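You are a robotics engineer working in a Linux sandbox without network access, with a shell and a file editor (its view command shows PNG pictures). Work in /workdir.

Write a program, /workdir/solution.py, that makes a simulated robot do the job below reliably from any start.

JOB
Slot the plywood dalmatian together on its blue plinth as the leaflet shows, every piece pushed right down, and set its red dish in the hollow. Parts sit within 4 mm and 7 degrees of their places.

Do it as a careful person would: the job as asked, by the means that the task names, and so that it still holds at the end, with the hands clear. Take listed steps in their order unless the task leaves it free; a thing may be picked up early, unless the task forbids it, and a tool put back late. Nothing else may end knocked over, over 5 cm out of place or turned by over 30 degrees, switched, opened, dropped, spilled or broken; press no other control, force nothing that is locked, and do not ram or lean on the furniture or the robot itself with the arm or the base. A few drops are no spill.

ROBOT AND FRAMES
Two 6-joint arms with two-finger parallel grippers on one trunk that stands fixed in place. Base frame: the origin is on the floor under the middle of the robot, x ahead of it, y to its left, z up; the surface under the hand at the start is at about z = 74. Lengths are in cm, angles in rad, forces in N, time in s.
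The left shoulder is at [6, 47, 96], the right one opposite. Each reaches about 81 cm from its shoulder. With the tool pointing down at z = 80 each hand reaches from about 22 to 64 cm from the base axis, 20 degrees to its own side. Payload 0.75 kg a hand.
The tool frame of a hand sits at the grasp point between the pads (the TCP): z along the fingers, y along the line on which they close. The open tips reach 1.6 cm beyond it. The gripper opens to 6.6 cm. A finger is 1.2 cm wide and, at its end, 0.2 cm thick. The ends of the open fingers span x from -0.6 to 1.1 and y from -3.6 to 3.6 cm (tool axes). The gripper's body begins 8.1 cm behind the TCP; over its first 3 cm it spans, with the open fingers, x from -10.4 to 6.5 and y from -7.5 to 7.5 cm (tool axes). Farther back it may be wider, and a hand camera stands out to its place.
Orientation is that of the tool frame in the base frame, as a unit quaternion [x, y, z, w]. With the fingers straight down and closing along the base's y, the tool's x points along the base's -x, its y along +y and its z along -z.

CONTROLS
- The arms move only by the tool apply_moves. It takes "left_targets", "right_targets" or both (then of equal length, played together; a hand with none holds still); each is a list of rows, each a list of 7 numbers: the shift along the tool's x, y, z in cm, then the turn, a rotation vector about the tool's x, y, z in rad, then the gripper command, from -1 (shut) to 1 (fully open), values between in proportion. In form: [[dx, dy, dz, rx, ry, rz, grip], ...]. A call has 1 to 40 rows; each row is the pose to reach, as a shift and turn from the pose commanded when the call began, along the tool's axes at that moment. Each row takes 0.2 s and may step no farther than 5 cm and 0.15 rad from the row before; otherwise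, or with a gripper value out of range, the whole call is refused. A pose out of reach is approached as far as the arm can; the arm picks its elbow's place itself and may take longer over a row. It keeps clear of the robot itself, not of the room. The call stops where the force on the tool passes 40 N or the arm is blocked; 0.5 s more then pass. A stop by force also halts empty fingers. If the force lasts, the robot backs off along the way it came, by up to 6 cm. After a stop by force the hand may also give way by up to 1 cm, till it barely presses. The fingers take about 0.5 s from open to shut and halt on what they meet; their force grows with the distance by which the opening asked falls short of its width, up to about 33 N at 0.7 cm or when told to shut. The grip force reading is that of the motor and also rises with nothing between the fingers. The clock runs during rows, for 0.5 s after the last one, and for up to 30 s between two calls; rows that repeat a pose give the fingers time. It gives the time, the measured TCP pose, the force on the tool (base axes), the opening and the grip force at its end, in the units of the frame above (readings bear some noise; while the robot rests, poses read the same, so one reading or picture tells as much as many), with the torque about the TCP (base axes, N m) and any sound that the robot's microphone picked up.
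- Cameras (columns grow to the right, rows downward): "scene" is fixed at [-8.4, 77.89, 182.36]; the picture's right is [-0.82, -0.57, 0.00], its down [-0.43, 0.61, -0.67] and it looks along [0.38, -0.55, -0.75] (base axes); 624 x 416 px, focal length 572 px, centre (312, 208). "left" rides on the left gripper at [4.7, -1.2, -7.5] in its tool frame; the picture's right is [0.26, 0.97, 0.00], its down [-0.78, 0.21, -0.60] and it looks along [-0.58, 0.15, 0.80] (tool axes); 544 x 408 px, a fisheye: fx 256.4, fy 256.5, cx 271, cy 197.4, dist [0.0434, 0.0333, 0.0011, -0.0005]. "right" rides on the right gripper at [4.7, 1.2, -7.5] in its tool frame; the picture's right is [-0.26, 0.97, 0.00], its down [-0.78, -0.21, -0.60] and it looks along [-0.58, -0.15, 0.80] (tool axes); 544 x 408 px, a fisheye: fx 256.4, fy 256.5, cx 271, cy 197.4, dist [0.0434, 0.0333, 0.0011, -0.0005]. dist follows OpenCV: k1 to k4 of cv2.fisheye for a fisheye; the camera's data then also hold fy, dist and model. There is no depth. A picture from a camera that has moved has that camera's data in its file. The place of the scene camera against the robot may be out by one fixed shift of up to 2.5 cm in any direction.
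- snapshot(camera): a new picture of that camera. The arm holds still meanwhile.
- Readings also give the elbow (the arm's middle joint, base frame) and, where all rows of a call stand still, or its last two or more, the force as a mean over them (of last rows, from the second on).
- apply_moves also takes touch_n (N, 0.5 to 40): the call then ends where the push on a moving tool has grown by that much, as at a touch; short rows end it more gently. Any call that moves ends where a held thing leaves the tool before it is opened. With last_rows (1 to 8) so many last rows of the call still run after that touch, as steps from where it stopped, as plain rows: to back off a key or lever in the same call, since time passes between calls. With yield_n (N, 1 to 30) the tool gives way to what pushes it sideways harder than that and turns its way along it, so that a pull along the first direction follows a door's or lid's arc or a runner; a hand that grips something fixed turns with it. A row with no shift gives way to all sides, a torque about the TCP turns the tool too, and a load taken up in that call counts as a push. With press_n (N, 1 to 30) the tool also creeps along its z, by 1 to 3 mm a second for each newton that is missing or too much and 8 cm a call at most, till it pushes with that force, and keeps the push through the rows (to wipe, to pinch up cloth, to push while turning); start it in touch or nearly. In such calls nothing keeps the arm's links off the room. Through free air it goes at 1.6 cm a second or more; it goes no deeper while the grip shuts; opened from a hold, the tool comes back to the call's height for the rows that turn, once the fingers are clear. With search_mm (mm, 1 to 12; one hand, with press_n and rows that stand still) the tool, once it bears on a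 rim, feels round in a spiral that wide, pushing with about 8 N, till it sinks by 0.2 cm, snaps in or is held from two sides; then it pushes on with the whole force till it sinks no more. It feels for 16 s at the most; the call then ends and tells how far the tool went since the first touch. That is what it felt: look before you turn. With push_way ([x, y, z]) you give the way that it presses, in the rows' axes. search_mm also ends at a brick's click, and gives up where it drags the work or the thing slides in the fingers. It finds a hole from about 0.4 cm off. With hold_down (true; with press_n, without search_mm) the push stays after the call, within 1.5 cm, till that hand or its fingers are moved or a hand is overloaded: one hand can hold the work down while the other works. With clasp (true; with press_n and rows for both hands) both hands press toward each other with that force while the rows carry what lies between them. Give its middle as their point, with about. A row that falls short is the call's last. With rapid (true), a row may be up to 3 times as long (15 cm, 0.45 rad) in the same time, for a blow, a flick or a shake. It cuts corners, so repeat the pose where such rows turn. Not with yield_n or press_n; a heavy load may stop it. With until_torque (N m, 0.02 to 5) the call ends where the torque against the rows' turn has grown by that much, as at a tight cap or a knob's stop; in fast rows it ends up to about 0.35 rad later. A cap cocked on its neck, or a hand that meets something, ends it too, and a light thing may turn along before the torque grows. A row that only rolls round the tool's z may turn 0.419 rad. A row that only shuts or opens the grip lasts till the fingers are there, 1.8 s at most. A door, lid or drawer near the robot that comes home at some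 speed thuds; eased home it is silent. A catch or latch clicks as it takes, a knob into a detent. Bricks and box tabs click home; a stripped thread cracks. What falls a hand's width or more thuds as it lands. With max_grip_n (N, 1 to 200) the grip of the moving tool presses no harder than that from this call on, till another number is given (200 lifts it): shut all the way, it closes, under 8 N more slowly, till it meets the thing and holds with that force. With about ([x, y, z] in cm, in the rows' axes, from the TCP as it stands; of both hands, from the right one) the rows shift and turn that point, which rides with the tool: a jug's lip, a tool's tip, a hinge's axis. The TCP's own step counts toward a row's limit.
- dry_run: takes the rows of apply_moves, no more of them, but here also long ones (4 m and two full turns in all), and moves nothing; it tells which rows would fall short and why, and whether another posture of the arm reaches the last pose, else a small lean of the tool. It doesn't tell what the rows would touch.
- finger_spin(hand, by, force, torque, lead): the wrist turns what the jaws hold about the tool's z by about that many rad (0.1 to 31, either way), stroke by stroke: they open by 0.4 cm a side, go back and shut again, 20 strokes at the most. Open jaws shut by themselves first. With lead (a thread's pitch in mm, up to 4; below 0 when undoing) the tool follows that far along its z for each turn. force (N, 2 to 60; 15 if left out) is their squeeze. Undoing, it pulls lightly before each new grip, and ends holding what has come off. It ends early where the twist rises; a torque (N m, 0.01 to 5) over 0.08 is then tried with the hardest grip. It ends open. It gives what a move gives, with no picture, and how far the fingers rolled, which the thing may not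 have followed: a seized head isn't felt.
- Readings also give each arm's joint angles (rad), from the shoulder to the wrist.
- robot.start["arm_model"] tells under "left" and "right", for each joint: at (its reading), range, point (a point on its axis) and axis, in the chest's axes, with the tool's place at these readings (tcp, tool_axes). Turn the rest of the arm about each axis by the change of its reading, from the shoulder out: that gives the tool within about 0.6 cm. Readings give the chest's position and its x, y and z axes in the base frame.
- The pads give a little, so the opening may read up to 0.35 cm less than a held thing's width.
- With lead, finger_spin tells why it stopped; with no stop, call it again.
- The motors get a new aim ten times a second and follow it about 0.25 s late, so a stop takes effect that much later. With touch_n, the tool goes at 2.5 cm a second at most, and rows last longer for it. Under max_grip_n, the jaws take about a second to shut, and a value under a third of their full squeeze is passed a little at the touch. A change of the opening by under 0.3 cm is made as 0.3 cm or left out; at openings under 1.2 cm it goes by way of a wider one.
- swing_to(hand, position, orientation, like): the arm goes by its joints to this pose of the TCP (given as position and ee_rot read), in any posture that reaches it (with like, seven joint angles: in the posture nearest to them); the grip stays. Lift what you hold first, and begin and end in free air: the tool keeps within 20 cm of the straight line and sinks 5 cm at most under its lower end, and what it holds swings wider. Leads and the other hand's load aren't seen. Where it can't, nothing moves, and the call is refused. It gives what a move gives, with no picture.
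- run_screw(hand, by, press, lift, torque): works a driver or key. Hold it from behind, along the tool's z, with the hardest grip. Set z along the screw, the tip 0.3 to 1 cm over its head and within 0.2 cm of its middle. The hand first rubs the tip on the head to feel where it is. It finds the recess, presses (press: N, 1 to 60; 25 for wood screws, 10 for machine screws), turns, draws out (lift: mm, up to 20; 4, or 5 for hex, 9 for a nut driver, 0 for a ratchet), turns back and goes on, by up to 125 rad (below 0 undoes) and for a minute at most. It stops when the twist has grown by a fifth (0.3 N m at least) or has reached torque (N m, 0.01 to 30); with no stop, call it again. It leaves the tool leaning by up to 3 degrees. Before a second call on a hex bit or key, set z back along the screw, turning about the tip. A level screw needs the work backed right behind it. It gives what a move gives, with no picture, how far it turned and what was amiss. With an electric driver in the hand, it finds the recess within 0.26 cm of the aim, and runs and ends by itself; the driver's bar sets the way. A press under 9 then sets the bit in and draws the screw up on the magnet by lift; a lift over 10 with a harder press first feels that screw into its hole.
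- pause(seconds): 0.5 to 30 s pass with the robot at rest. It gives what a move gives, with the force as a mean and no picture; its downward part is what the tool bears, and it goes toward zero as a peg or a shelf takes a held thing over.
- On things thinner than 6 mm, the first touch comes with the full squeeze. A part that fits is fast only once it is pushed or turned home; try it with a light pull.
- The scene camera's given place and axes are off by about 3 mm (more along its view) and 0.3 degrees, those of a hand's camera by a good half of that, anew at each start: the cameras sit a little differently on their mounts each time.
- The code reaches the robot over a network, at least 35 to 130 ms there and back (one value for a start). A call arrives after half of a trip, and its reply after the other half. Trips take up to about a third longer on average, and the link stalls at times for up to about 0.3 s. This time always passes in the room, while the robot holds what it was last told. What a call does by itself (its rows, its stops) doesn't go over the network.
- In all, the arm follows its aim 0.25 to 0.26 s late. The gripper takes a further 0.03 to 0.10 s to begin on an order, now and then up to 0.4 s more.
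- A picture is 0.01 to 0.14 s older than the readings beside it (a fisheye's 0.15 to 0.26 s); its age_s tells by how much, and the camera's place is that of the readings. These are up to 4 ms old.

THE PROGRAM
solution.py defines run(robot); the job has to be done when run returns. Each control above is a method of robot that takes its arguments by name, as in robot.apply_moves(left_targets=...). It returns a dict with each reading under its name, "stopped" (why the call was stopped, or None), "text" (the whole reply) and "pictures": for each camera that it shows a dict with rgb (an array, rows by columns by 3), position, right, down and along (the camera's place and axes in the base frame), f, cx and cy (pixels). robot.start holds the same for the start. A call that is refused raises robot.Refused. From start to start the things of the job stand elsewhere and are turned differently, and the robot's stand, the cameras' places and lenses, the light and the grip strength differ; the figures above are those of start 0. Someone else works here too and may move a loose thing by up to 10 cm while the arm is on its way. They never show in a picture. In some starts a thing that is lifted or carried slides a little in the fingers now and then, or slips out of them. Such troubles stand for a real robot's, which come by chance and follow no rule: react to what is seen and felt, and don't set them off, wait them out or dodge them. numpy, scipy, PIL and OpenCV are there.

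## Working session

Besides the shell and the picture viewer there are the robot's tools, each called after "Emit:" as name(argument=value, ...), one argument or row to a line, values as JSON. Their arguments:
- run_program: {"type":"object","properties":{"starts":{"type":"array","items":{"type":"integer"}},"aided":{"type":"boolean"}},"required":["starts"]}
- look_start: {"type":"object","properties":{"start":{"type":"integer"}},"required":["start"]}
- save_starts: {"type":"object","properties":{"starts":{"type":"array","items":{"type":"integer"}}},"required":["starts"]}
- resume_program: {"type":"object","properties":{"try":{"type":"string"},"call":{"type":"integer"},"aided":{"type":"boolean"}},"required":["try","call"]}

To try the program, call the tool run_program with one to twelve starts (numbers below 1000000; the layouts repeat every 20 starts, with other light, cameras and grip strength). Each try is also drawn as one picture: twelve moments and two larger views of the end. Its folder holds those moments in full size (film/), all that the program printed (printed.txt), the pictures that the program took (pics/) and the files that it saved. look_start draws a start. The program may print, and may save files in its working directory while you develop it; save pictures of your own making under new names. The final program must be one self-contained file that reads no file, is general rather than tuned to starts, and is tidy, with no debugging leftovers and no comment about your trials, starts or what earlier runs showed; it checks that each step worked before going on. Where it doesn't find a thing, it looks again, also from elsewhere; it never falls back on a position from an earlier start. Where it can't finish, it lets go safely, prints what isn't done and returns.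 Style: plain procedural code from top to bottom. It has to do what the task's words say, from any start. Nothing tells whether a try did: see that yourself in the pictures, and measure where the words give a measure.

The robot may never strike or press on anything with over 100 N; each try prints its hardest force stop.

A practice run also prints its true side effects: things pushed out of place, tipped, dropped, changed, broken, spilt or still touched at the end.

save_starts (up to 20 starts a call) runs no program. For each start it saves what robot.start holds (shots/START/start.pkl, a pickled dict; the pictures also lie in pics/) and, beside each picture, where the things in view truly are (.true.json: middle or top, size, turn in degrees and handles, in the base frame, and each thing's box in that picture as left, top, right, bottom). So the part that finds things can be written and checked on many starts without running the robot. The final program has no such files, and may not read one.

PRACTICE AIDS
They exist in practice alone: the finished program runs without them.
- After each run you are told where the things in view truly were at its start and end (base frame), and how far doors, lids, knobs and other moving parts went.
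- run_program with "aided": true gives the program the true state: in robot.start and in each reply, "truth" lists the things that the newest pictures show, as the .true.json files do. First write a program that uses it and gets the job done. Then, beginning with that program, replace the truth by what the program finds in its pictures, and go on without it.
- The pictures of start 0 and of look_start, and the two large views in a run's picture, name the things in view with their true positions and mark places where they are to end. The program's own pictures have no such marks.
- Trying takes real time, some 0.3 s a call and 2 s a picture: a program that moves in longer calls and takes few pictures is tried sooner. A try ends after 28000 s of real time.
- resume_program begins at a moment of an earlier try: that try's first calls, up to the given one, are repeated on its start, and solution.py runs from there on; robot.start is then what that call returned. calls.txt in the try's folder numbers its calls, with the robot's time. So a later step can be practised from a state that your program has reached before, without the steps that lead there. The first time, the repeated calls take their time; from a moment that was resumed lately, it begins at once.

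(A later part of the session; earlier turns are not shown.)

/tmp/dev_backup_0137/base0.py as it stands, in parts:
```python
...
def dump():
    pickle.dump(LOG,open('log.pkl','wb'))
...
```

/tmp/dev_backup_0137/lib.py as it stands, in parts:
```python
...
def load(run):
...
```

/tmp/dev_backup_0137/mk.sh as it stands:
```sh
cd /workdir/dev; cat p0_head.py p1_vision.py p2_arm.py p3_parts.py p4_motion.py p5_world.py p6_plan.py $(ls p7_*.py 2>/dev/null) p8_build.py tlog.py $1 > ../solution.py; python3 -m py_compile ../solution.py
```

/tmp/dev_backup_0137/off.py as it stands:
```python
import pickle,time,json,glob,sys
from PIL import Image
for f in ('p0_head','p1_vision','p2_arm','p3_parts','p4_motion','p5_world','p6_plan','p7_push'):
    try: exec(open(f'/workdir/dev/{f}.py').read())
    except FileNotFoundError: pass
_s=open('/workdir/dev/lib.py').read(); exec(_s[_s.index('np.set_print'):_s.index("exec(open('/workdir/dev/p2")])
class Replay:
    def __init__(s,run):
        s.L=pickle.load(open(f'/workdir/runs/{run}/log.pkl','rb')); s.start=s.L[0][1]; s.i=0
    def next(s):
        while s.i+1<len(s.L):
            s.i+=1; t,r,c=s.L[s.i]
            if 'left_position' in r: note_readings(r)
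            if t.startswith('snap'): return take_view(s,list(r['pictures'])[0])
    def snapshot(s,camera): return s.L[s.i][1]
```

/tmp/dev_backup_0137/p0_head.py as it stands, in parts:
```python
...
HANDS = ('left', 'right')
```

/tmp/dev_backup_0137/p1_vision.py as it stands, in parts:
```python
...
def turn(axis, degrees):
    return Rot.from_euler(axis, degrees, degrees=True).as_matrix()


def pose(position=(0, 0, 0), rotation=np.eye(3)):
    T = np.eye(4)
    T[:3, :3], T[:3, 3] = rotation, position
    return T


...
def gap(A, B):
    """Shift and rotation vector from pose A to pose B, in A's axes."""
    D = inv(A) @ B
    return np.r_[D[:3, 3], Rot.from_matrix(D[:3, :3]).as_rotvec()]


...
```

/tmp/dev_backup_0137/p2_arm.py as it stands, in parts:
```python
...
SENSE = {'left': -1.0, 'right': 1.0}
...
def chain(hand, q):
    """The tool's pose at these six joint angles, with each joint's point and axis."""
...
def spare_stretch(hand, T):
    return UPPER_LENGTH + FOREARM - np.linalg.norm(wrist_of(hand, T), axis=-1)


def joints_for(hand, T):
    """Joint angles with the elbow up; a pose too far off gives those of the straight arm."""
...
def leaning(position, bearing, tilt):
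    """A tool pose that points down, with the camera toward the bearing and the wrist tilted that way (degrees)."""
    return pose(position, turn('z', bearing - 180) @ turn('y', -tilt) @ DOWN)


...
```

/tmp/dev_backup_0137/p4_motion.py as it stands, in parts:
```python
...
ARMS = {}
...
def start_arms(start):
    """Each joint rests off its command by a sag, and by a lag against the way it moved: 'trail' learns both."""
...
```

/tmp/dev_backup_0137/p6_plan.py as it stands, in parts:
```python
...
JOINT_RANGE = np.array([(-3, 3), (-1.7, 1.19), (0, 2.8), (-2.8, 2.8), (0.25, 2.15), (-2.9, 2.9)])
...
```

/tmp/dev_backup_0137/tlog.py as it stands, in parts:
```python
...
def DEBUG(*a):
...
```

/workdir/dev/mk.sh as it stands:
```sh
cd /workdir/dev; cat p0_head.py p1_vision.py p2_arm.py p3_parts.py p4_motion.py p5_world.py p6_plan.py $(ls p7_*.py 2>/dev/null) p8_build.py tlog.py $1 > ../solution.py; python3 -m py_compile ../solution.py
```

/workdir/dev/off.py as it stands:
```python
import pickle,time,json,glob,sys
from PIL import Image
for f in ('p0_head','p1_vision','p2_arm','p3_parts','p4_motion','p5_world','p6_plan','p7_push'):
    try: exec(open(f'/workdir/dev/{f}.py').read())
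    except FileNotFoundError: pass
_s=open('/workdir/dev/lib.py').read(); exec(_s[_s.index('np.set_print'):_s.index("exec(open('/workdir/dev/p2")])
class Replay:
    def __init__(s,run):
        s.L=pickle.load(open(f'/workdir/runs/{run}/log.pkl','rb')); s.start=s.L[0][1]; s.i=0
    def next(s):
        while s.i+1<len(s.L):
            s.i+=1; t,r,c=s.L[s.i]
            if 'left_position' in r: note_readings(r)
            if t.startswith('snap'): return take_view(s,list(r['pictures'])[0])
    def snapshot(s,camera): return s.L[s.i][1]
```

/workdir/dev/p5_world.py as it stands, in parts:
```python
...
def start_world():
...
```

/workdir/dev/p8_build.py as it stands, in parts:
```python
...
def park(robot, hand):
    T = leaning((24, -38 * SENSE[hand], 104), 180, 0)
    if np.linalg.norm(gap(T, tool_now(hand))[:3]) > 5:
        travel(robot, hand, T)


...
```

```bash
cd /workdir; for s in 5 11 15; do echo "--- $s"; grep -E "survey|=====|MISS|placed|None|NOTE|Error|PUSH|pushed|FIND|FOUND|LOST|PUT|FAILED|STRAI|DONE" runs/016_start$s/debug.txt | cut -c1-230 | head -60; done
```

```text
--- 5
survey [[ 43.48   2.23   9.24]
NOTE 22 None ["right hand out of reach, approached as far as the arm can: row 5 (row 5: the arm would meet the robot's body; short by 1.7 cm and 0.052 rad)"]
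pushed [0.44 4.44 0.03] [0.8, 12.5, -2.8]
NOTE 23 None ["right hand out of reach, approached as far as the arm can: row 1 (row 1: the arm would meet the robot's body; short by 0.4 cm and 0.017 rad)"]
NOTE 24 None ["right hand out of reach, approached as far as the arm can: row 1 (row 1: the arm would meet the robot's body; short by 1.7 cm and 0.052 rad)"]
NOTE 25 None ["right hand out of reach, approached as far as the arm can: row 1 (row 1: the arm would meet the robot's body; short by 2.3 cm and 0.0 rad)"]
FIND plinth [43.1  -0.74 18.98]
NOTE 27 None ["right hand out of reach, approached as far as the arm can: row 2 (row 2: the arm would meet the robot's body; short by 2.0 cm and 0.0 rad)"]
NOTE 29 None ["right hand out of reach, approached as far as the arm can: row 2 (row 2: the arm would meet the robot's body; short by 2.3 cm and 0.0 rad)"]
NOTE 31 None ["right hand out of reach, approached as far as the arm can: row 2 (row 2: the arm would meet the robot's body; short by 1.8 cm and 0.0 rad)"]
NOTE 33 None ["right hand out of reach, approached as far as the arm can: row 1 (row 1: the arm would meet the robot's body; short by 2.2 cm and 0.0 rad)"]
NOTE 35 None ["right hand out of reach, approached as far as the arm can: row 2 (row 2: the arm would meet the robot's body; short by 1.9 cm and 0.0 rad)"]
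FOUND #36 [43.83  1.32 11.35]
PUSH 36 right ((-13.3, 6.5, 90), -20, np.float64(3.0)) [7] [43.41  2.24  9.09] [-0.78 -2.89  9.88] [ 0.27 -0.97  2.26] [3.18]
NOTE 37 None ["right hand out of reach, approached as far as the arm can: row 2 (row 2: the arm would meet the robot's body; short by 1.5 cm and 0.0 rad)"]
NOTE 40 None ["right hand out of reach, approached as far as the arm can: row 4 (row 4: the arm would meet the robot's body; short by 0.7 cm and 0.017 rad)"]
pushed [0.37 4.05 0.99] [2.4, 11.0, -2.4]
NOTE 41 None ["right hand out of reach, approached as far as the arm can: row 9 (row 9: the arm would meet the robot's body; short by 0.4 cm and 0.017 rad)"]
NOTE 42 None ["right hand out of reach, approached as far as the arm can: row 2 (row 2: the arm would meet the robot's body; short by 1.7 cm and 0.07 rad)"]
NOTE 43 None ["right hand out of reach, approached as far as the arm can: row 1 (row 1: the arm would meet the robot's body; short by 2.2 cm and 0.0 rad)"]
PUSH 44 right ((-13.3, 6.5, 90), -20, np.float64(3.0)) [7] [43.83  1.39 11.75] [-0.78 -2.89  9.88] [-0.1  -1.52  6.01] [2.69]
pushed [2.01 2.17 0.39] [9.9, 0.5, -0.2]
PUSH 55 left ((15, 4.8, 0), 0, np.float64(6.0)) [20] [43.77 -0.29 17.75] [-5.99 -0.34  6.45] [-3.78 -0.32  6.01] [2.35]
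pushed [1.63 1.72 0.06] [12.0, -1.1, -1.1]
PUSH 63 left ((15, 4.8, 0), 0, np.float64(3.0)) [1] [39.99 -1.67 23.72] [-3.   -0.08  3.22] [-1.71  0.44  3.71] [1.44]
===== dish (20, 30.3, array([-0.02, -0.14,  2.05])) 136.90 64
MISS 0.36
placed #89 [352/412 s1 d[0.02 0.05 0.06 0.62 0.69 1.8 ]] 0.72 [-0.    0.02 -0.14 -1.03 -0.26 -0.05]
===== front legs (25, 13.2, array([-0.59,  9.69,  0.  ])) 188.50 90
  held #100 [87/191 s0 d[0.08 0.05 0.3  0.28 0.99 0.31]] 8 0.50 None
  held #102 [97/195 s0 d[0.11 0.04 0.29 0.26 0.88 0.3 ]] 8 0.50 None
placed #114 [450/582 s2 d[0.03 0.03 0.03 0.59 0.86 0.59]] 0.59 [ 0.   -0.03  0.01 -0.46 -0.49 -0.  ]
placed #116 [402/516 s1 d[0.03 0.03 0.04 0.65 0.98 0.59]] 0.55 [ 0.    0.04  0.01 -0.41 -0.21  0.31]
placed #118 [418/533 s1 d[0.03 0.03 0.03 0.61 0.89 0.59]] 0.57 [-0.    0.07  0.01 -0.42 -0.35  0.17]
FAILED front legs None
--- 11
survey [[ 45.69  14.2  225.86]
pushed [ 1.44 -0.65  0.55] [-3.1, -10.5, 4.2]
PUSH 26 right ((9, 6.5, 90), 20, np.float64(6.0)) [24] [ 45.73  14.25 225.98] [  1.33  -5.83 -14.34] [  0.4   -4.03 -14.65] [4.05]
pushed [2.59 2.88 0.5 ] [2.8, 6.4, 5.8]
PUSH 36 left ((-15, 4.8, 180), 20, np.float64(6.0)) [7] [ 42.53  16.87 211.37] [  5.82   1.4  -12.95] [ 5.55 -0.03 -9.1 ] [0.93]
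pushed [ 0.42  1.21 -0.35] [-6.5, 7.2, 3.5]
PUSH 44 left ((-9, -6.5, -90), 0, np.float64(9.0)) [0] [ 39.02  14.44 202.82] [  1.41   8.85 -18.13] [  1.93   6.86 -26.53] [3.69]
pushed [ 0.09  0.56 -0.34] [-2.0, 5.4, 1.7]
PUSH 52 left ((9, -6.5, -90), -20, np.float64(1.5)) [0] [ 39.75   7.44 176.23] [0.47 1.42 3.59] [-0.01  0.96  3.96] [3.75]
pushed [ 0.44  1.34 -0.71] [-3.6, 8.5, 1.6]
PUSH 60 left ((0, -6.5, -90), 0, np.float64(3.0)) [0] [ 39.72   6.38 180.11] [-0.  3. -0.] [-0.2   2.24 -0.4 ] [1.29]
FIND plinth [ 39.92   4.14 179.71]
FOUND #64 [ 39.97   4.29 179.42]
pushed [ 0.25 -0.51  0.28] [2.5, -11.6, 0.0]
PUSH 71 left ((13.3, 6.5, 90), 20, np.float64(1.5)) [5] [ 39.97   4.29 179.42] [ 0.45 -1.43 -4.94] [ 0.23 -0.69 -4.57] [0.91]
pushed [1.18 0.42 0.77] [11.9, -4.2, -1.2]
PUSH 79 left ((-15, -4.8, 180), -20, np.float64(3.0)) [20] [ 39.85   4.88 175.01] [ 2.87 -0.86  6.47] [ 1.34 -0.4   4.31] [2.44]
pushed [ 0.5   0.28 -0.11] [13.0, -4.2, -3.1]
PUSH 87 left ((-15, -4.8, 180), -20, np.float64(1.5)) [20] [ 38.58   5.25 179.42] [ 1.42 -0.47  3.24] [ 0.92 -0.31  2.57] [1.94]
pushed [1.15 0.79 0.41] [11.6, -7.7, -2.7]
FIND plinth [ 36.22   5.45 180.12]
FOUND #97 [ 37.64   5.76 181.58]
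PUSH 97 left ((-15, 4.8, 180), 0, np.float64(1.5)) [26] [ 37.72   5.48 181.73] [ 1.5  -0.02 -1.61] [ 0.07 -0.29 -0.15] [1.97]
pushed [ 0.43  1.18 -0.32] [-4.4, 7.9, 2.4]
PUSH 105 left ((-4.5, -6.5, -90), -20, np.float64(3.0)) [0] [ 37.61   5.65 181.65] [ 1.06  2.81 -1.35] [ 0.29  1.94 -3.26] [0.5]
NOTE 106 None ["left hand out of reach, approached as far as the arm can: row 36 (row 36: the arm would meet the robot's body; short by 0.6 cm and 0.0 rad)"]
FIND plinth [ 37.38   3.7  178.4 ]
FOUND #109 [ 37.51   3.72 178.11]
NOTE 110 None ["left hand out of reach, approached as far as the arm can: row 23 (row 23: the arm would meet the robot's body; short by 0.8 cm and 0.0 rad)"]
NOTE 111 None ["left hand out of reach, approached as far as the arm can: row 1 (row 1: the arm would meet the robot's body; short by 1.4 cm and 0.0 rad)"]
NOTE 112 None ["left hand out of reach, approached as far as the arm can: row 1 (row 1: the arm would meet the robot's body; short by 0.7 cm and 0.017 rad)"]
NOTE 113 None ["left hand out of reach, approached as far as the arm can: row 1 (row 1: the arm would meet the robot's body; short by 0.8 cm and 0.017 rad)"]
NOTE 114 None ["left hand out of reach, approached as far as the arm can: row 1 (row 1: the arm would meet the robot's body; short by 0.8 cm and 0.017 rad)"]
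NOTE 115 None ["left hand out of reach, approached as far as the arm can: row 2 (row 2: the arm would meet the robot's body; short by 2.4 cm and 0.017 rad)"]
PUSH 117 left ((15, 0, 0), -20, np.float64(1.5)) [0] [ 37.51   3.72 178.11] [-1.42  0.49  1.72] [ 0.05  0.11 -0.1 ] [0.29]
NOTE 118 None ["left hand out of reach, approached as far as the arm can: row 11 (row 11: the arm would meet the robot's body; short by 0.5 cm and 0.0 rad)"]
FIND plinth [ 37.46   3.61 178.01]
FOUND #121 [ 37.41   3.78 178.17]
NOTE 122 None ["left hand out of reach, approached as far as the arm can: row 24 (row 24: the arm would meet the robot's body; short by 1.5 cm and 0.0 rad)"]
NOTE 123 None ["left hand out of reach, approached as far as the arm can: row 1 (row 1: the arm would meet the robot's body; short by 1.4 cm and 0.0 rad)"]
NOTE 124 None ["left hand out of reach, approached as far as the arm can: row 1 (row 1: the arm would meet the robot's body; short by 0.9 cm and 0.017 rad)"]
NOTE 125 None ["left hand out of reach, approached as far as the arm can: row 1 (row 1: the arm would meet the robot's body; short by 1.0 cm and 0.017 rad)"]
NOTE 126 None ["left hand out of reach, approached as far as the arm can: row 1 (row 1: the arm would meet the robot's body; short by 0.9 cm and 0.017 rad)"]
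NOTE 127 None ["left hand out of reach, approached as far as the arm can: row 2 (row 2: the arm would meet the robot's body; short by 2.4 cm and 0.017 rad)"]
PUSH 129 left ((15, 4.8, 0), -20, np.float64(1.5)) [0] [ 37.41   3.78 178.17] [-1.42  0.47  3.24] [-0.1   0.17 -0.08] [0.33]
FIND plinth [ 37.51   3.61 178.08]
FOUND #133 [ 37.41   3.79 178.23]
NOTE 134 None ["left hand out of reach, approached as far as the arm can: row 24 (row 24: the arm would meet the robot's body; short by 1.4 cm and 0.0 rad)"]
NOTE 135 None ["left hand out of reach, approached as far as the arm can: row 1 (row 1: the arm would meet the robot's body; short by 1.3 cm and 0.017 rad)"]
NOTE 136 None ["left hand out of reach, approached as far as the arm can: row 1 (row 1: the arm would meet the robot's body; short by 1.0 cm and 0.017 rad)"]
NOTE 137 None ["left hand out of reach, approached as far as the arm can: row 1 (row 1: the arm would meet the robot's body; short by 0.9 cm and 0.017 rad)"]
NOTE 138 None ["left hand out of reach, approached as far as the arm can: row 1 (row 1: the arm would meet the robot's body; short by 0.8 cm and 0.017 rad)"]
NOTE 139 None ["left hand out of reach, approached as far as the arm can: row 2 (row 2: the arm would meet the robot's body; short by 2.3 cm and 0.035 rad)"]
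PUSH 141 left ((15, 4.8, 0), -20, np.float64(1.5)) [0] [ 37.41   3.79 178.23] [-1.42  0.47  3.24] [-0.12  0.12 -0.18] [0.39]
NOTE 142 None ["left hand out of reach, approached as far as the arm can: row 9 (row 9: the arm would meet the robot's body; short by 0.7 cm and 0.0 rad)"]
FIND plinth [ 37.53   3.67 178.06]
FOUND #145 [ 37.4    3.77 178.34]
NOTE 146 None ["left hand out of reach, approached as far as the arm can: row 24 (row 24: the arm would meet the robot's body; short by 1.4 cm and 0.0 rad)"]
NOTE 147 None ["left hand out of reach, approached as far as the arm can: row 1 (row 1: the arm would meet the robot's body; short by 1.4 cm and 0.0 rad)"]
NOTE 148 None ["left hand out of reach, approached as far as the arm can: row 1 (row 1: the arm would meet the robot's body; short by 0.8 cm and 0.017 rad)"]
--- 15
survey [[ 41.65  16.56 267.89]
pushed [0.89 0.7  0.31] [8.3, 1.6, -0.5]
PUSH 28 left ((-9, 6.5, 90), 0, np.float64(12.0)) [3] [ 41.65  16.59 267.87] [  2.49 -11.65  24.17] [ 2.13 -9.4  31.16] [2.51]
NOTE 34 stopped in row 10 (left hand): the force on the tool passed its limit at 40 N (the readings are from after the stop); the commanded pose is now the measured one ['stops so far: 1, the hardest at 40 N', 'stopped in row 10 (
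pushed [-5.31 -4.14  0.37] [0.8, -4.1, -1.1]
NOTE 35 None ['stops so far: 1, the hardest at 40 N']
NOTE 36 None ['stops so far: 1, the hardest at 40 N']
NOTE 37 None ['stops so far: 1, the hardest at 40 N']
PUSH 38 left ((13.3, -6.5, -90), 0, np.float64(6.0)) [2] [ 32.26  14.79 299.09] [-0.93  5.9  17.86] [-0.27  4.44 18.52] [2.36]
NOTE 39 None ['stops so far: 1, the hardest at 40 N']
NOTE 41 None ['stops so far: 1, the hardest at 40 N']
NOTE 42 None ['stops so far: 1, the hardest at 40 N']
pushed [-1.47 -1.83  0.3 ] [-5.4, 1.0, 3.0]
NOTE 43 None ['stops so far: 1, the hardest at 40 N']
NOTE 44 None ['stops so far: 1, the hardest at 40 N']
NOTE 45 None ['stops so far: 1, the hardest at 40 N']
PUSH 46 left ((13.3, -6.5, -90), -20, np.float64(3.0)) [2] [ 36.11  17.32 317.47] [0.78 2.89 9.88] [0.33 1.83 8.88] [2.29]
NOTE 47 None ['stops so far: 1, the hardest at 40 N']
NOTE 49 None ["left hand out of reach, approached as far as the arm can: row 1 (row 1: the arm would meet the robot's body; short by 0.7 cm and 0.0 rad)", 'stops so far: 1, the hardest at 40 N']
NOTE 50 None ["left hand out of reach, approached as far as the arm can: row 1 (row 1: the arm would meet the robot's body; short by 0.6 cm and 0.017 rad)", 'stops so far: 1, the hardest at 40 N']
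NOTE 51 None ["left hand out of reach, approached as far as the arm can: row 1 (row 1: the arm would meet the robot's body; short by 0.6 cm and 0.017 rad)", 'stops so far: 1, the hardest at 40 N']
NOTE 52 None ["left hand out of reach, approached as far as the arm can: row 1 (row 1: the arm would meet the robot's body; short by 0.6 cm and 0.017 rad)", 'stops so far: 1, the hardest at 40 N']
NOTE 53 None ["left hand out of reach, approached as far as the arm can: row 2 (row 2: the arm would meet the robot's body; short by 2.7 cm and 0.017 rad)", 'stops so far: 1, the hardest at 40 N']
NOTE 54 None ['stops so far: 1, the hardest at 40 N']
PUSH 55 left ((-15, 4.8, 180), -20, np.float64(3.0)) [1] [ 37.64  18.52 326.15] [ 2.82 -1.02  0.42] [-0.06 -0.02  0.05] [2.15]
NOTE 56 None ["left hand out of reach, approached as far as the arm can: row 9 (row 9: the arm would meet the robot's body; short by 0.6 cm and 0.0 rad)", 'stops so far: 1, the hardest at 40 N']
NOTE 58 None ["left hand out of reach, approached as far as the arm can: row 1 (row 1: the arm would meet the robot's body; short by 1.3 cm and 0.017 rad)", 'stops so far: 1, the hardest at 40 N']
NOTE 59 None ["left hand out of reach, approached as far as the arm can: row 1 (row 1: the arm would meet the robot's body; short by 0.6 cm and 0.017 rad)", 'stops so far: 1, the hardest at 40 N']
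NOTE 60 None ["left hand out of reach, approached as far as the arm can: row 1 (row 1: the arm would meet the robot's body; short by 0.6 cm and 0.017 rad)", 'stops so far: 1, the hardest at 40 N']
NOTE 61 None ["left hand out of reach, approached as far as the arm can: row 1 (row 1: the arm would meet the robot's body; short by 0.6 cm and 0.017 rad)", 'stops so far: 1, the hardest at 40 N']
NOTE 62 None ["left hand out of reach, approached as far as the arm can: row 2 (row 2: the arm would meet the robot's body; short by 2.6 cm and 0.017 rad)", 'stops so far: 1, the hardest at 40 N']
NOTE 63 None ['stops so far: 1, the hardest at 40 N']
PUSH 64 left ((-15, 4.8, 180), -20, np.float64(3.0)) [1] [ 37.6   18.55 326.2 ] [ 2.82 -1.02  0.42] [-0.03  0.    0.04] [2.13]
NOTE 65 None ["left hand out of reach, approached as far as the arm can: row 10 (row 10: the arm would meet the robot's body; short by 0.5 cm and 0.0 rad)", 'stops so far: 1, the hardest at 40 N']
NOTE 67 None ["left hand out of reach, approached as far as the arm can: row 1 (row 1: the arm would meet the robot's body; short by 1.4 cm and 0.017 rad)", 'stops so far: 1, the hardest at 40 N']
NOTE 68 None ["left hand out of reach, approached as far as the arm can: row 1 (row 1: the arm would meet the robot's body; short by 0.6 cm and 0.017 rad)", 'stops so far: 1, the hardest at 40 N']
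NOTE 69 None ["left hand out of reach, approached as far as the arm can: row 1 (row 1: the arm would meet the robot's body; short by 0.6 cm and 0.017 rad)", 'stops so far: 1, the hardest at 40 N']
NOTE 70 None ["left hand out of reach, approached as far as the arm can: row 1 (row 1: the arm would meet the robot's body; short by 0.6 cm and 0.017 rad)", 'stops so far: 1, the hardest at 40 N']
NOTE 71 None ["left hand out of reach, approached as far as the arm can: row 2 (row 2: the arm would meet the robot's body; short by 2.4 cm and 0.017 rad)", 'stops so far: 1, the hardest at 40 N']
NOTE 72 None ['stops so far: 1, the hardest at 40 N']
PUSH 73 left ((-15, 4.8, 180), -20, np.float64(3.0)) [1] [ 37.58  18.58 326.25] [ 2.82 -1.02  0.42] [-0.02  0.    0.01] [2.11]
NOTE 74 None ["left hand out of reach, approached as far as the arm can: row 9 (row 9: the arm would meet the robot's body; short by 0.5 cm and 0.0 rad)", 'stops so far: 1, the hardest at 40 N']
NOTE 76 None ["left hand out of reach, approached as far as the arm can: row 1 (row 1: the arm would meet the robot's body; short by 1.2 cm and 0.017 rad)", 'stops so far: 1, the hardest at 40 N']
NOTE 77 None ["left hand out of reach, approached as far as the arm can: row 1 (row 1: the arm would meet the robot's body; short by 0.6 cm and 0.017 rad)", 'stops so far: 1, the hardest at 40 N']
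NOTE 78 None ["left hand out of reach, approached as far as the arm can: row 1 (row 1: the arm would meet the robot's body; short by 0.6 cm and 0.017 rad)", 'stops so far: 1, the hardest at 40 N']
NOTE 79 None ["left hand out of reach, approached as far as the arm can: row 1 (row 1: the arm would meet the robot's body; short by 0.6 cm and 0.017 rad)", 'stops so far: 1, the hardest at 40 N']
NOTE 80 None ["left hand out of reach, approached as far as the arm can: row 2 (row 2: the arm would meet the robot's body; short by 2.6 cm and 0.017 rad)", 'stops so far: 1, the hardest at 40 N']
NOTE 81 None ['stops so far: 1, the hardest at 40 N']
PUSH 82 left ((-15, 4.8, 180), -20, np.float64(3.0)) [1] [ 37.56  18.6  326.25] [ 2.82 -1.02  0.42] [-0.01  0.01  0.02] [2.09]
NOTE 83 None ["left hand out of reach, approached as far as the arm can: row 9 (row 9: the arm would meet the robot's body; short by 0.5 cm and 0.0 rad)", 'stops so far: 1, the hardest at 40 N']
NOTE 85 None ["left hand out of reach, approached as far as the arm can: row 1 (row 1: the arm would meet the robot's body; short by 1.3 cm and 0.017 rad)", 'stops so far: 1, the hardest at 40 N']
NOTE 86 None ["left hand out of reach, approached as far as the arm can: row 1 (row 1: the arm would meet the robot's body; short by 0.6 cm and 0.017 rad)", 'stops so far: 1, the hardest at 40 N']
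NOTE 87 None ["left hand out of reach, approached as far as the arm can: row 1 (row 1: the arm would meet the robot's body; short by 0.6 cm and 0.017 rad)", 'stops so far: 1, the hardest at 40 N']
NOTE 88 None ["left hand out of reach, approached as far as the arm can: row 1 (row 1: the arm would meet the robot's body; short by 0.6 cm and 0.017 rad)", 'stops so far: 1, the hardest at 40 N']
NOTE 89 None ["left hand out of reach, approached as far as the arm can: row 2 (row 2: the arm would meet the robot's body; short by 2.6 cm and 0.017 rad)", 'stops so far: 1, the hardest at 40 N']
NOTE 90 None ['stops so far: 1, the hardest at 40 N']
PUSH 91 left ((-15, 4.8, 180), -20, np.float64(3.0)) [1] [ 37.56  18.63 326.27] [ 2.82 -1.02  0.42] [-0.02  0.01  0.01] [2.08]
NOTE 92 None ['stops so far: 1, the hardest at 40 N']
NOTE 93 None ['stops so far: 1, the hardest at 40 N']
NOTE 95 None ['stops so far: 1, the hardest at 40 N']
```

```bash
cd /workdir && cat > /tmp/d.py <<'E'
exec(open('/workdir/dev/off.py').read())
seen=set()
for run in ('016_start5','016_start11','016_start15'):
    L=pickle.load(open(f'/workdir/runs/{run}/log.pkl','rb'))
    for i,(t,r,c) in enumerate(L):
        if t=='apply_moves' and "robot's body" in r['text']:
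            h='left' if 'left hand out of' in r['text'] else 'right'
            T=pose(r[h+'_position'],Rot.from_quat(r[h+'_ee_rot']).as_matrix()); q=joints_for(h,T); _,P,_=chain(h,q)
            key=(h,)+tuple(np.round(P[3]/2))
            if key in seen: continue
            seen.add(key)
            print(run,i,h,'tcp',T[:3,3],'wrist',P[3],'elbow',P[2],'x',T[:3,0],r['text'].split('short by')[1][:8])
E
python3 /tmp/d.py; grep -vE "stops so far|robot's body" runs/016_start15/debug.txt | grep -E "=====|MISS|placed|None|NOTE|Error|PUSH|pushed|FIND|FOUND|LOST|PUT|FAILED|STRAI|DONE" | cut -c1-200 | sed -n '20,75p'
```

```text
016_start5 22 right tcp [27.49  6.34 76.1 ] wrist [15.17  7.67 91.78] elbow [ 10.79 -18.45 105.86] x [-0.78  0.03 -0.62]  1.7 cm 
016_start5 40 right tcp [27.44  4.33 77.36] wrist [14.72  3.28 92.73] elbow [ 10.6  -20.5  110.55] x [-0.77 -0.   -0.64]  0.7 cm 
016_start5 41 right tcp [27.42  2.51 77.26] wrist [14.79  1.11 92.68] elbow [ 10.68 -21.41 112.08] x [-0.77 -0.04 -0.64]  0.4 cm 
016_start11 106 left tcp [21.03  4.2  80.75] wrist [13.24  3.82 99.14] elbow [  9.44  26.49 118.43] x [-0.92 -0.   -0.39]  0.6 cm 
016_start11 115 left tcp [21.28  4.8  80.68] wrist [13.3   4.54 99.  ] elbow [  9.47  26.82 118.72] x [-0.92 -0.   -0.4 ]  2.4 cm 
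016_start11 118 left tcp [20.46 -0.97 81.3 ] wrist [12.55 -0.64 99.65] elbow [  9.14  24.19 116.13] x [-0.92  0.01 -0.4 ]  0.5 cm 
016_start11 134 left tcp [20.7   0.57 80.91] wrist [13.06  0.63 99.37] elbow [  9.38  24.8  116.76] x [-0.92  0.02 -0.38]  1.4 cm 
016_start11 158 left tcp [21.54  0.67 80.52] wrist [13.9   0.47 98.98] elbow [  9.81  24.55 116.41] x [-0.92 -0.01 -0.38]  1.2 cm 
016_start11 206 left tcp [20.45  1.3  81.1 ] wrist [13.11  1.4  99.68] elbow [  9.37  25.36 117.35] x [-0.93  0.01 -0.37]  2.1 cm 
016_start11 219 left tcp [22.46  1.78 79.2 ] wrist [14.97  1.33 97.72] elbow [ 10.42  24.5  116.23] x [-0.93 -0.01 -0.37]  0.5 cm 
016_start11 255 left tcp [22.88  1.36 79.31] wrist [15.21  0.87 97.75] elbow [ 10.54  24.26 115.95] x [-0.92 -0.04 -0.38]  0.6 cm 
016_start11 267 left tcp [23.37  6.42 79.37] wrist [15.48  5.76 97.71] elbow [ 10.64  26.83 118.51] x [-0.92 -0.05 -0.4 ]  0.7 cm 
016_start15 49 left tcp [25.73 31.53 81.06] wrist [14.71 29.02 97.53] elbow [  9.78  39.18 125.33] x [-0.82 -0.12 -0.56]  0.7 cm 
016_start15 50 left tcp [25.72 31.54 81.05] wrist [14.73 28.99 97.54] elbow [  9.79  39.18 125.32] x [-0.82 -0.12 -0.56]  0.6 cm 
016_start15 104 left tcp [23.66 24.27 76.73] wrist [25.17 29.35 96.  ] elbow [ 16.09  37.71 123.34] x [ 0.35  0.9  -0.26]  1.2 cm 
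016_start15 105 left tcp [23.53 23.65 76.75] wrist [25.   28.76 96.01] elbow [ 15.98  37.42 123.28] x [ 0.34  0.9  -0.27]  0.6 cm 
016_start15 106 left tcp [23.48 23.59 76.76] wrist [24.99 28.7  96.02] elbow [ 15.97  37.39 123.27] x [ 0.34  0.9  -0.27]  3.1 cm 
016_start15 154 right tcp [22.82 -2.17 80.25] wrist [21.26 -7.6  99.41] elbow [ 13.15 -28.54 119.31] x [-0.2  -0.94 -0.28]  0.4 cm 
016_start15 158 right tcp [22.59 -2.01 80.68] wrist [20.98 -7.48 99.83] elbow [ 12.95 -28.68 119.48] x [-0.21 -0.93 -0.28]  0.5 cm 
016_start15 505 right tcp [21.47 -1.71 82.28] wrist [ 20.59  -9.04 100.85] elbow [ 12.5  -30.08 120.64] x [-0.23 -0.9  -0.37]  0.7 cm 
016_start15 551 right tcp [23.06 -2.46 80.44] wrist [20.62 -9.57 98.95] elbow [ 12.87 -29.42 120.07] x [-0.21 -0.9  -0.37]  0.3 cm 
pushed [ 0.96  0.84 -0.15] [9.6, -1.9, -2.5]
PUSH 132 left ((15, 4.8, 0), 0, np.float64(1.5)) [20] [ 33.9    3.87 368.9 ] [-1.5  -0.02  1.61] [-0.62  0.12  1.87] [1.12]
pushed [ 1.04  0.9  -0.29] [13.5, -5.6, -3.0]
PUSH 141 left ((15, 4.8, 0), 20, np.float64(1.5)) [3] [ 33.26   3.92 370.85] [-1.41 -0.51 -0.21] [-0.35 -0.01  0.46] [1.07]
===== dish (20, 28.4, array([ 0.02, -0.14,  2.05])) 287.60 142
MISS 0.98
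MISS 1.47
MISS 1.22
MISS 1.38
MISS 1.43
MISS 0.88
MISS 1.40
MISS 1.00
MISS 0.72
MISS 1.95
MISS 1.40
MISS 1.19
FIND plinth [ 32.92   3.87 371.21]
FOUND #259 [ 32.89   3.61 371.1 ]
MISS 1.11
MISS 1.47
MISS 1.24
MISS 1.28
MISS 1.63
MISS 0.92
MISS 1.46
MISS 1.14
MISS 1.09
MISS 1.65
MISS 1.47
MISS 1.19
FIND plinth [ 32.88   3.81 371.13]
FOUND #371 [ 32.85   3.62 371.04]
MISS 1.14
MISS 1.56
MISS 1.21
MISS 1.20
MISS 1.55
MISS 1.17
MISS 1.51
MISS 1.47
MISS 1.38
MISS 1.53
MISS 1.14
MISS 1.08
FIND plinth [ 32.84   3.77 371.09]
FOUND #483 [ 32.87   3.65 370.98]
PUT BACK dish
===== dish (20, 28.6, array([ 0.02, -0.14,  2.05])) 860.10 498
MISS 2.89
MISS 1.38
MISS 1.50
MISS 1.56
MISS 1.80
MISS 1.14
MISS 2.48
```

View /workdir/runs/016_start15/film.png

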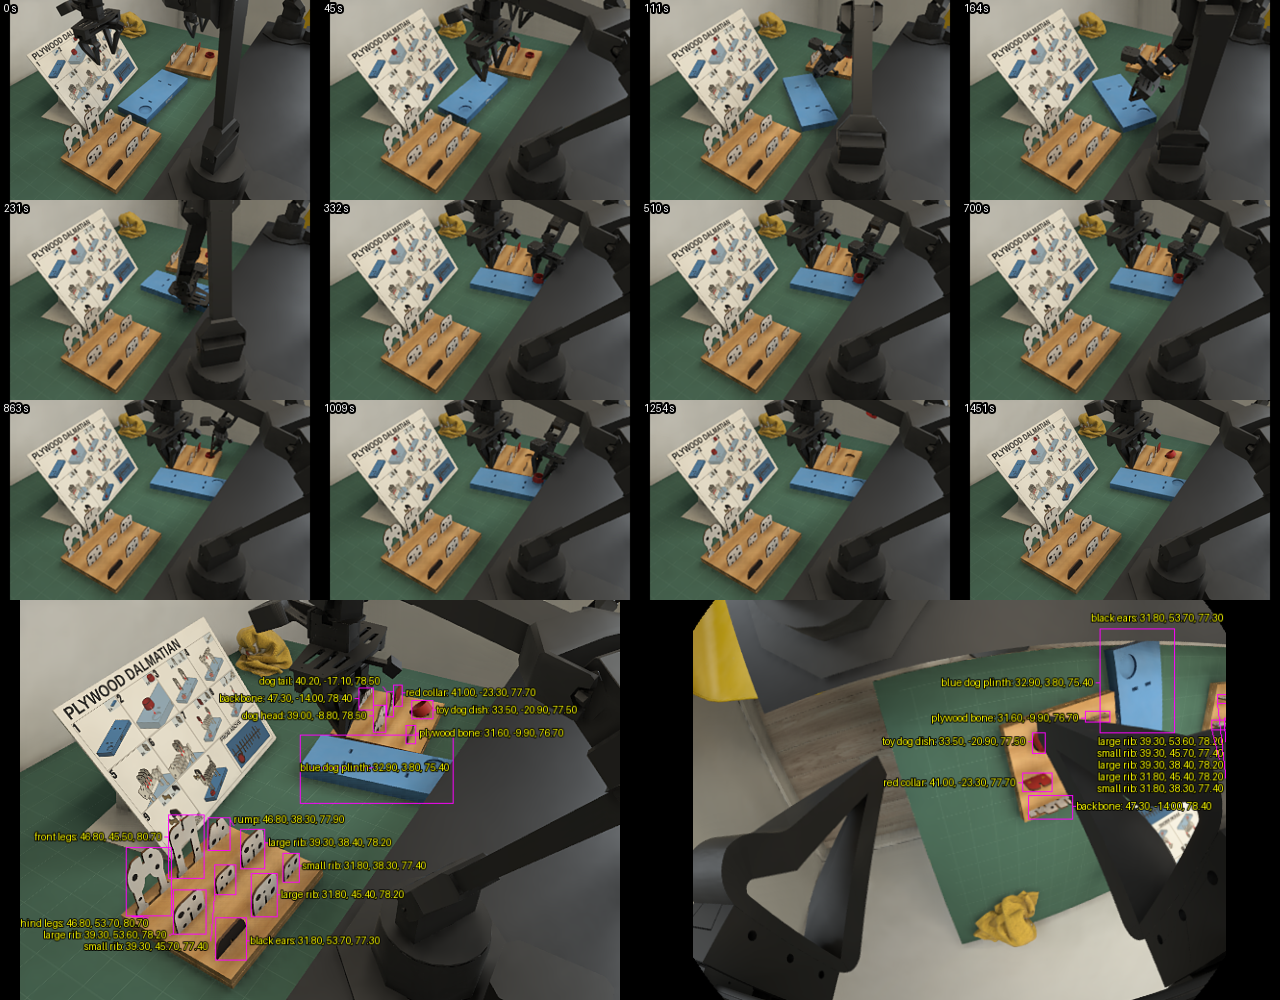

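```bash
cd /workdir && cat > /tmp/d.py <<'E'
exec(open('/workdir/dev/off.py').read())
run=sys.argv[1]
L=pickle.load(open(f'/workdir/runs/{run}/log.pkl','rb'))
for i in range(int(sys.argv[2]),int(sys.argv[3])):
    t,r,c=L[i]
    if t=='apply_moves':
        h=sys.argv[4]
        T=pose(r[h+'_position'],Rot.from_quat(r[h+'_ee_rot']).as_matrix())
        C=chain(h,c[h])[0] if h in c else T
        print(i,r['clock'],h,T[:3,3],'cmd-before',C[:3,3],np.array(r[h+'_joint angles']),'F',r[h+'_force'],[l[:150] for l in r['text'].split('\n') if 'reach' in l or 'stopped' in l or 'posture' in l])
E
cp /tmp/d.py dev/rows.py; python3 dev/rows.py 016_start15 138 160 left;  python3 dev/rows.py 016_start15 140 160 right; python3 dev/rows.py 016_start15 29 38 left
```

```text
138 283.6 left [47.58 11.54 76.74] cmd-before [47.79  9.13 81.13] [ 0.64  1.06  0.    0.84  0.2   1.41 -2.43] F [13.6, -6.0, -2.8] []
139 285.2 left [47.26 10.52 79.89] cmd-before [47.79  9.14 81.13] [ 0.65  1.05  0.    0.74  0.2   1.52 -2.43] F [4.8, -3.6, -2.8] []
140 287.6 left [46.99 10.64 88.95] cmd-before [48.68  9.33 84.69] [ 0.65  0.97  0.    0.59  0.2   1.75 -2.39] F [2.0, -1.3, -2.1] []
142 296.8 left [ 25.86  35.4  107.69] cmd-before [48.51 10.6  93.72] [ 0.52 -0.45  0.    1.95  0.01  1.61  0.23] F [2.9, -2.8, 2.8] []
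143 298.2 left [ 24.01  37.12 106.08] cmd-before [ 25.93  35.83 108.71] [ 0.51 -0.55  0.    2.07 -0.01  1.56  0.41] F [2.2, -2.1, 1.3] []
144 303.6 left [ 23.98  37.16 106.03] cmd-before [ 24.1   37.37 107.02] [ 0.51 -0.55  0.    2.08 -0.01  1.56  0.41] F [2.4, -1.5, 1.9] []
146 305.4 left [ 23.99  37.19 106.  ] cmd-before [ 24.1   37.37 107.02] [ 0.51 -0.55  0.    2.08 -0.01  1.56  0.41] F [2.3, -1.4, 0.6] []
147 306.9 left [ 23.98  37.2  105.99] cmd-before [ 24.1   37.37 107.02] [ 0.51 -0.55  0.    2.08 -0.01  1.56  0.41] F [2.1, -1.5, 0.9] []
148 309.1 left [ 23.97  37.21 105.98] cmd-before [ 24.1   37.37 107.02] [ 0.5  -0.55  0.    2.08 -0.01  1.56  0.41] F [1.4, -1.6, 0.3] []
150 313.3 left [ 23.96  37.23 105.97] cmd-before [ 24.1   37.37 107.02] [ 0.5  -0.55  0.    2.08 -0.01  1.56  0.41] F [1.8, -1.0, 0.4] []
152 315.1 left [ 23.96  37.23 105.96] cmd-before [ 24.1   37.37 107.02] [ 0.5  -0.55  0.    2.08 -0.01  1.56  0.41] F [2.5, -1.8, 1.6] []
154 316.4 left [ 23.95  37.24 105.96] cmd-before [ 24.1   37.37 107.02] [ 0.5  -0.55  0.    2.08 -0.01  1.56  0.41] F [0.7, -1.5, 1.3] ["right hand out of reach, approached as far as the arm can: row 3 (row 3: the arm would meet the robot's body; short by 0.4 cm and 0.0 rad)"]
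155 317.2 left [ 23.95  37.24 105.96] cmd-before [ 24.1   37.37 107.02] [ 0.5  -0.55  0.    2.08 -0.01  1.56  0.41] F [1.6, -1.8, -0.3] ["right hand out of reach, approached as far as the arm can: row 1 (row 1: the arm would meet the robot's body; short by 0.8 cm and 0.017 rad)"]
156 319.0 left [ 23.95  37.24 105.96] cmd-before [ 24.1   37.37 107.02] [ 0.5  -0.55  0.    2.08 -0.01  1.56  0.41] F [1.8, -0.7, 0.1] ["right hand out of reach, approached as far as the arm can: row 6 (row 6: the arm would meet the robot's body; short by 0.7 cm and 0.0 rad)"]
158 321.0 left [ 23.94  37.25 105.96] cmd-before [ 24.1   37.37 107.02] [ 0.5  -0.55  0.    2.08 -0.01  1.56  0.41] F [0.6, -1.3, -0.4] ["right hand out of reach, approached as far as the arm can: row 6 (row 6: the arm would meet the robot's body; short by 0.5 cm and 0.017 rad)"]
159 323.4 left [ 23.94  37.25 105.95] cmd-before [ 24.1   37.37 107.02] [ 0.5  -0.55  0.    2.08 -0.01  1.56  0.41] F [1.2, 0.6, 0.1] []
140 287.6 right [ 23.47 -38.39 103.57] cmd-before [ 23.65 -38.29 103.69] [ 0.44 -0.55  0.    2.16  0.02  1.52  0.32] F [0.6, -0.1, 0.6] []
142 296.8 right [ 23.47 -38.39 103.57] cmd-before [ 23.65 -38.29 103.69] [ 0.44 -0.55  0.    2.16  0.02  1.52  0.32] F [0.2, -1.0, 0.2] []
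143 298.2 right [ 23.47 -38.39 103.57] cmd-before [ 23.65 -38.29 103.69] [ 0.44 -0.55  0.    2.16  0.02  1.52  0.32] F [0.6, 0.4, 0.5] []
144 303.6 right [ 34.01 -21.4   80.11] cmd-before [ 23.65 -38.29 103.69] [ 0.83  0.29  0.    2.22 -0.47  0.37  0.81] F [1.1, 0.9, 2.6] []
146 305.4 right [ 33.91 -21.5   78.28] cmd-before [ 33.62 -21.62  79.5 ] [ 0.82  0.34  0.    2.23 -0.52  0.32  0.85] F [0.1, 0.9, 2.0] []
147 306.9 right [ 34.03 -21.66  78.24] cmd-before [ 33.69 -21.95  77.74] [ 0.82  0.34  0.    2.23 -0.52  0.31  0.85] F [0.0, 0.3, 1.0] []
148 309.1 right [ 34.05 -21.61  80.46] cmd-before [ 33.69 -21.95  77.74] [ 0.81  0.28  0.    2.22 -0.41  0.39  0.74] F [0.4, -1.2, -3.5] []
150 313.3 right [22.82 -2.1  81.01] cmd-before [ 34.19 -21.39  80.98] [ 1.2   0.5   0.    1.77  0.04  0.6  -0.19] F [-0.2, 0.9, 1.4] []
152 315.1 right [22.76 -2.14 80.36] cmd-before [22.33 -2.37 80.37] [ 1.2   0.51  0.    1.79  0.04  0.56 -0.19] F [0.9, 0.0, 3.2] []
154 316.4 right [22.82 -2.17 80.25] cmd-before [22.26 -2.37 79.53] [ 1.2   0.51  0.    1.79  0.04  0.56 -0.19] F [-0.8, -1.3, 2.9] ["right hand out of reach, approached as far as the arm can: row 3 (row 3: the arm would meet the robot's body; short by 0.4 cm and 0.0 rad)"]
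155 317.2 right [22.83 -2.17 80.24] cmd-before [22.69 -2.19 80.04] [ 1.2   0.51  0.    1.79  0.04  0.56 -0.19] F [-0.1, -2.2, 3.9] ["right hand out of reach, approached as far as the arm can: row 1 (row 1: the arm would meet the robot's body; short by 0.8 cm and 0.017 rad)"]
156 319.0 right [22.8  -2.29 80.27] cmd-before [22.7  -2.19 80.03] [ 1.2   0.51  0.    1.79  0.04  0.56 -0.18] F [1.9, 1.1, -0.1] ["right hand out of reach, approached as far as the arm can: row 6 (row 6: the arm would meet the robot's body; short by 0.7 cm and 0.0 rad)"]
158 321.0 right [22.59 -2.01 80.68] cmd-before [22.66 -2.31 80.05] [ 1.21  0.5   0.    1.78  0.04  0.57 -0.17] F [1.1, -0.6, -0.9] ["right hand out of reach, approached as far as the arm can: row 6 (row 6: the arm would meet the robot's body; short by 0.5 cm and 0.017 rad)"]
159 323.4 right [22.59 -1.96 80.78] cmd-before [22.45 -2.03 80.46] [ 1.21  0.5   0.    1.79  0.04  0.56 -0.17] F [0.7, 1.7, 0.7] []
29 97.3 left [30.52 -0.38 83.27] cmd-before [34.23 25.98 88.9 ] [ 1.26  0.59  0.    1.61 -0.78  0.71  1.38] F [0.3, -1.7, 1.3] []
30 98.5 left [30.52 -0.24 80.05] cmd-before [29.96 -0.45 83.09] [ 1.26  0.66  0.    1.63 -0.85  0.65  1.47] F [0.6, -0.8, 2.0] []
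32 100.7 left [30.88  0.04 76.19] cmd-before [29.95 -0.41 79.74] [ 1.26  0.74  0.    1.62 -0.93  0.61  1.56] F [-2.0, 4.5, 4.0] []
33 102.2 left [30.95 -0.32 76.22] cmd-before [30.96 -0.47 76.39] [ 1.25  0.75  0.    1.61 -0.92  0.6   1.54] F [-2.4, 5.0, 0.4] []
34 104.8 left [35.66  0.51 76.75] cmd-before [30.32 -1.02 76.53] [ 1.17  0.78  0.    1.52 -0.88  0.65  1.55] F [0.8, -4.1, -1.1] ['stopped in row 10 (left hand): the force on the tool passed its limit at 40 N (the readings are from after the stop); the commanded pose is now the me']
35 111.0 left [39.64  3.03 76.93] cmd-before [35.46  0.12 77.07] [ 1.09  0.79  0.    1.48 -0.84  0.7   1.53] F [-5.2, 0.7, 5.3] []
36 112.4 left [39.9   3.86 78.71] cmd-before [41.05  4.17 76.47] [ 1.09  0.76  0.    1.47 -0.79  0.78  1.48] F [1.4, -3.2, -3.8] []
37 115.0 left [39.82  3.83 87.87] cmd-before [40.26  3.62 79.88] [ 1.09  0.59  0.    1.44 -0.67  0.93  1.3 ] F [1.8, -2.4, -1.6] []
```

```bash
cd /workdir && cat > dev/t7.py <<'E'

def main(robot):
    start_arms(robot.start); start_world()
    for h in HANDS: park(robot,h)
    rng=np.random.default_rng(1); out=[]
    for n in range(700):
        h=HANDS[n%2]; side=-SENSE[h]
        y=side*rng.uniform(-15,48); z=rng.choice([76,76,78,82,88,95,102])
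        R=leaning((0,0,0),rng.uniform(0,360),rng.uniform(0,45))
        if n%3==0: R=R@pose(rotation=turn('z',rng.uniform(-180,180)))
        xs=np.arange(36,8,-0.8)
        Ts=[pose((x,y,z))@R for x in xs]
        q=joints_for(h,np.array(Ts))
        ok=((q>JOINT_RANGE[:,0])&(q<JOINT_RANGE[:,1])).all(-1)&(spare_stretch(h,np.array(Ts))>1)
        if not ok[:10].all(): continue
        base=chain(h,ARMS[h]['command'])[0]
        mid=[chain(h,qq)[0] for qq in np.linspace(ARMS[h]['command'],q[0],6)[1:-1]]
        rows=[gap(base,T).tolist()+[-1 if n%4<2 else 1] for T in mid+Ts]
        try: r=robot.r.dry_run(**{h+'_targets':rows})
        except robot.Refused as e: DEBUG('refused',e); continue
        out.append((h,Ts,ok,n%4<2,r['text']))
        if n<12: DEBUG(r['text'][:900])
    pickle.dump(out,open('dry.pkl','wb'))
E
sh dev/mk.sh t7.py
```

```text
(no output)
```

Emit:
run_program(
  starts=[5],
  aided=true,
)

```text
start 5: the program ran to its end; ended at 64 s after 459 calls; force stops 0; side effects: none; picture: runs/017_start5/film.png
truly, at the start (base frame, cm): blue dog plinth middle [43.3, 2.6, 75.4], turned 10.0 degrees; hind legs middle [51.8, 43.7, 80.7], turned -90.0 degrees; front legs middle [51.8, 35.5, 80.7], turned -90.0 degrees; rump middle [51.8, 28.3, 77.9], turned -90.0 degrees; large rib middle [44.3, 43.6, 78.2], turned -90.0 degrees; small rib middle [44.3, 35.7, 77.4], turned -90.0 degrees; large rib middle [44.3, 28.4, 78.2], turned -90.0 degrees; black ears middle [36.8, 43.7, 77.3], turned -90.0 degrees; large rib middle [36.8, 35.4, 78.2], turned -90.0 degrees; small rib middle [36.8, 28.3, 77.4], turned -90.0 degrees; backbone middle [52.5, -26.8, 78.4], turned -93.0 degrees; dog head middle [45.3, -20.2, 78.5], turned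 -93.0 degrees; dog tail middle [44.9, -28.6, 78.5], turned -93.0 degrees; red collar middle [44.6, -34.8, 77.7], turned -93.0 degrees; plywood bone middle [37.8, -19.8, 76.7], turned -93.0 degrees; toy dog dish middle [38.2, -31.0, 76.4], turned -93.0 degrees
truly, at the end (base frame, cm): blue dog plinth middle [43.3, 2.6, 75.4], turned 10.0 degrees; hind legs middle [51.8, 43.7, 80.7], turned -90.0 degrees; front legs middle [51.8, 35.5, 80.7], turned -90.0 degrees; rump middle [51.8, 28.3, 77.9], turned -90.0 degrees; large rib middle [44.3, 43.6, 78.2], turned -90.0 degrees; small rib middle [44.3, 35.7, 77.4], turned -90.0 degrees; large rib middle [44.3, 28.4, 78.2], turned -90.0 degrees; black ears middle [36.8, 43.7, 77.3], turned -90.0 degrees; large rib middle [36.8, 35.4, 78.2], turned -90.0 degrees; small rib middle [36.8, 28.3, 77.4], turned -90.0 degrees; backbone middle [52.5, -26.8, 78.4], turned -93.0 degrees; dog head middle [45.3, -20.2, 78.5], turned -93.0 degrees; dog tail middle [44.9, -28.6, 78.5], turned -93.0 degrees; red collar middle [44.6, -34.8, 77.7], turned -93.0 degrees; plywood bone middle [37.8, -19.8, 76.7], turned -93.0 degrees; toy dog dish middle [38.2, -31.0, 76.4], turned -93.0 degrees
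```

```bash
cd /workdir; head -c 2500 runs/017_start5/debug.txt; python3 - <<'E'
import pickle,re,collections
D=pickle.load(open('/workdir/runs/017_start5/dry.pkl','rb'))
c=collections.Counter()
for h,Ts,ok,shut,t in D:
    for m in re.findall(r'rows? [\d\-, to]+: ([^;)]*)',t): c[m]+=1
print(len(D),c)
E
```

```text
every row is in reach
every row is in reach
left hand would fall short: row 20, 21, 22, 23, 24, 25, 26, 27, 28, 29, 30, 31, 32, 33, 34, 35, 36, 37, 38, 39 (row 20: the arm would meet the robot's body; short by 0.9 cm and 0.0 rad; no clear posture reaches the last pose from here)
right hand would fall short: row 21, 22, 23, 24, 25, 26, 27, 28, 29, 30, 31, 32, 33, 34, 35, 36, 37, 38, 39 (row 21: the arm would meet the robot's body; short by 0.6 cm and 0.0 rad; no clear posture reaches the last pose from here)
left hand would fall short: row 22, 23, 24, 25, 26, 27, 28, 29, 30, 31, 32, 33, 34, 35, 36, 37, 38, 39 (row 22: the arm would meet the robot's body; short by 1.0 cm and 0.0 rad; no clear posture reaches the last pose from here)
right hand would fall short: row 20, 21, 22, 23, 24, 25, 26, 27, 28, 29, 30, 31, 32, 33, 34, 35, 36, 37, 38, 39 (row 20: the arm would meet the robot's body; short by 0.3 cm and 0.0 rad; no clear posture reaches the last pose from here)
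right hand would fall short: row 29, 30, 31, 32, 33, 34, 35, 36, 37, 38, 39 (row 29: the arm would meet the robot's body; short by 0.5 cm and 0.0 rad; no clear posture reaches the last pose from here)
every row is in reach
457 Counter({"the arm would meet the robot's body": 284, 'joint 6 at its end (1 is at the shoulder': 44, "the arm can't take that pose from this posture": 2, 'joint 5 at its end (1 is at the shoulder': 2, 'joint 5, 6 at its end (1 is at the shoulder': 1})
```

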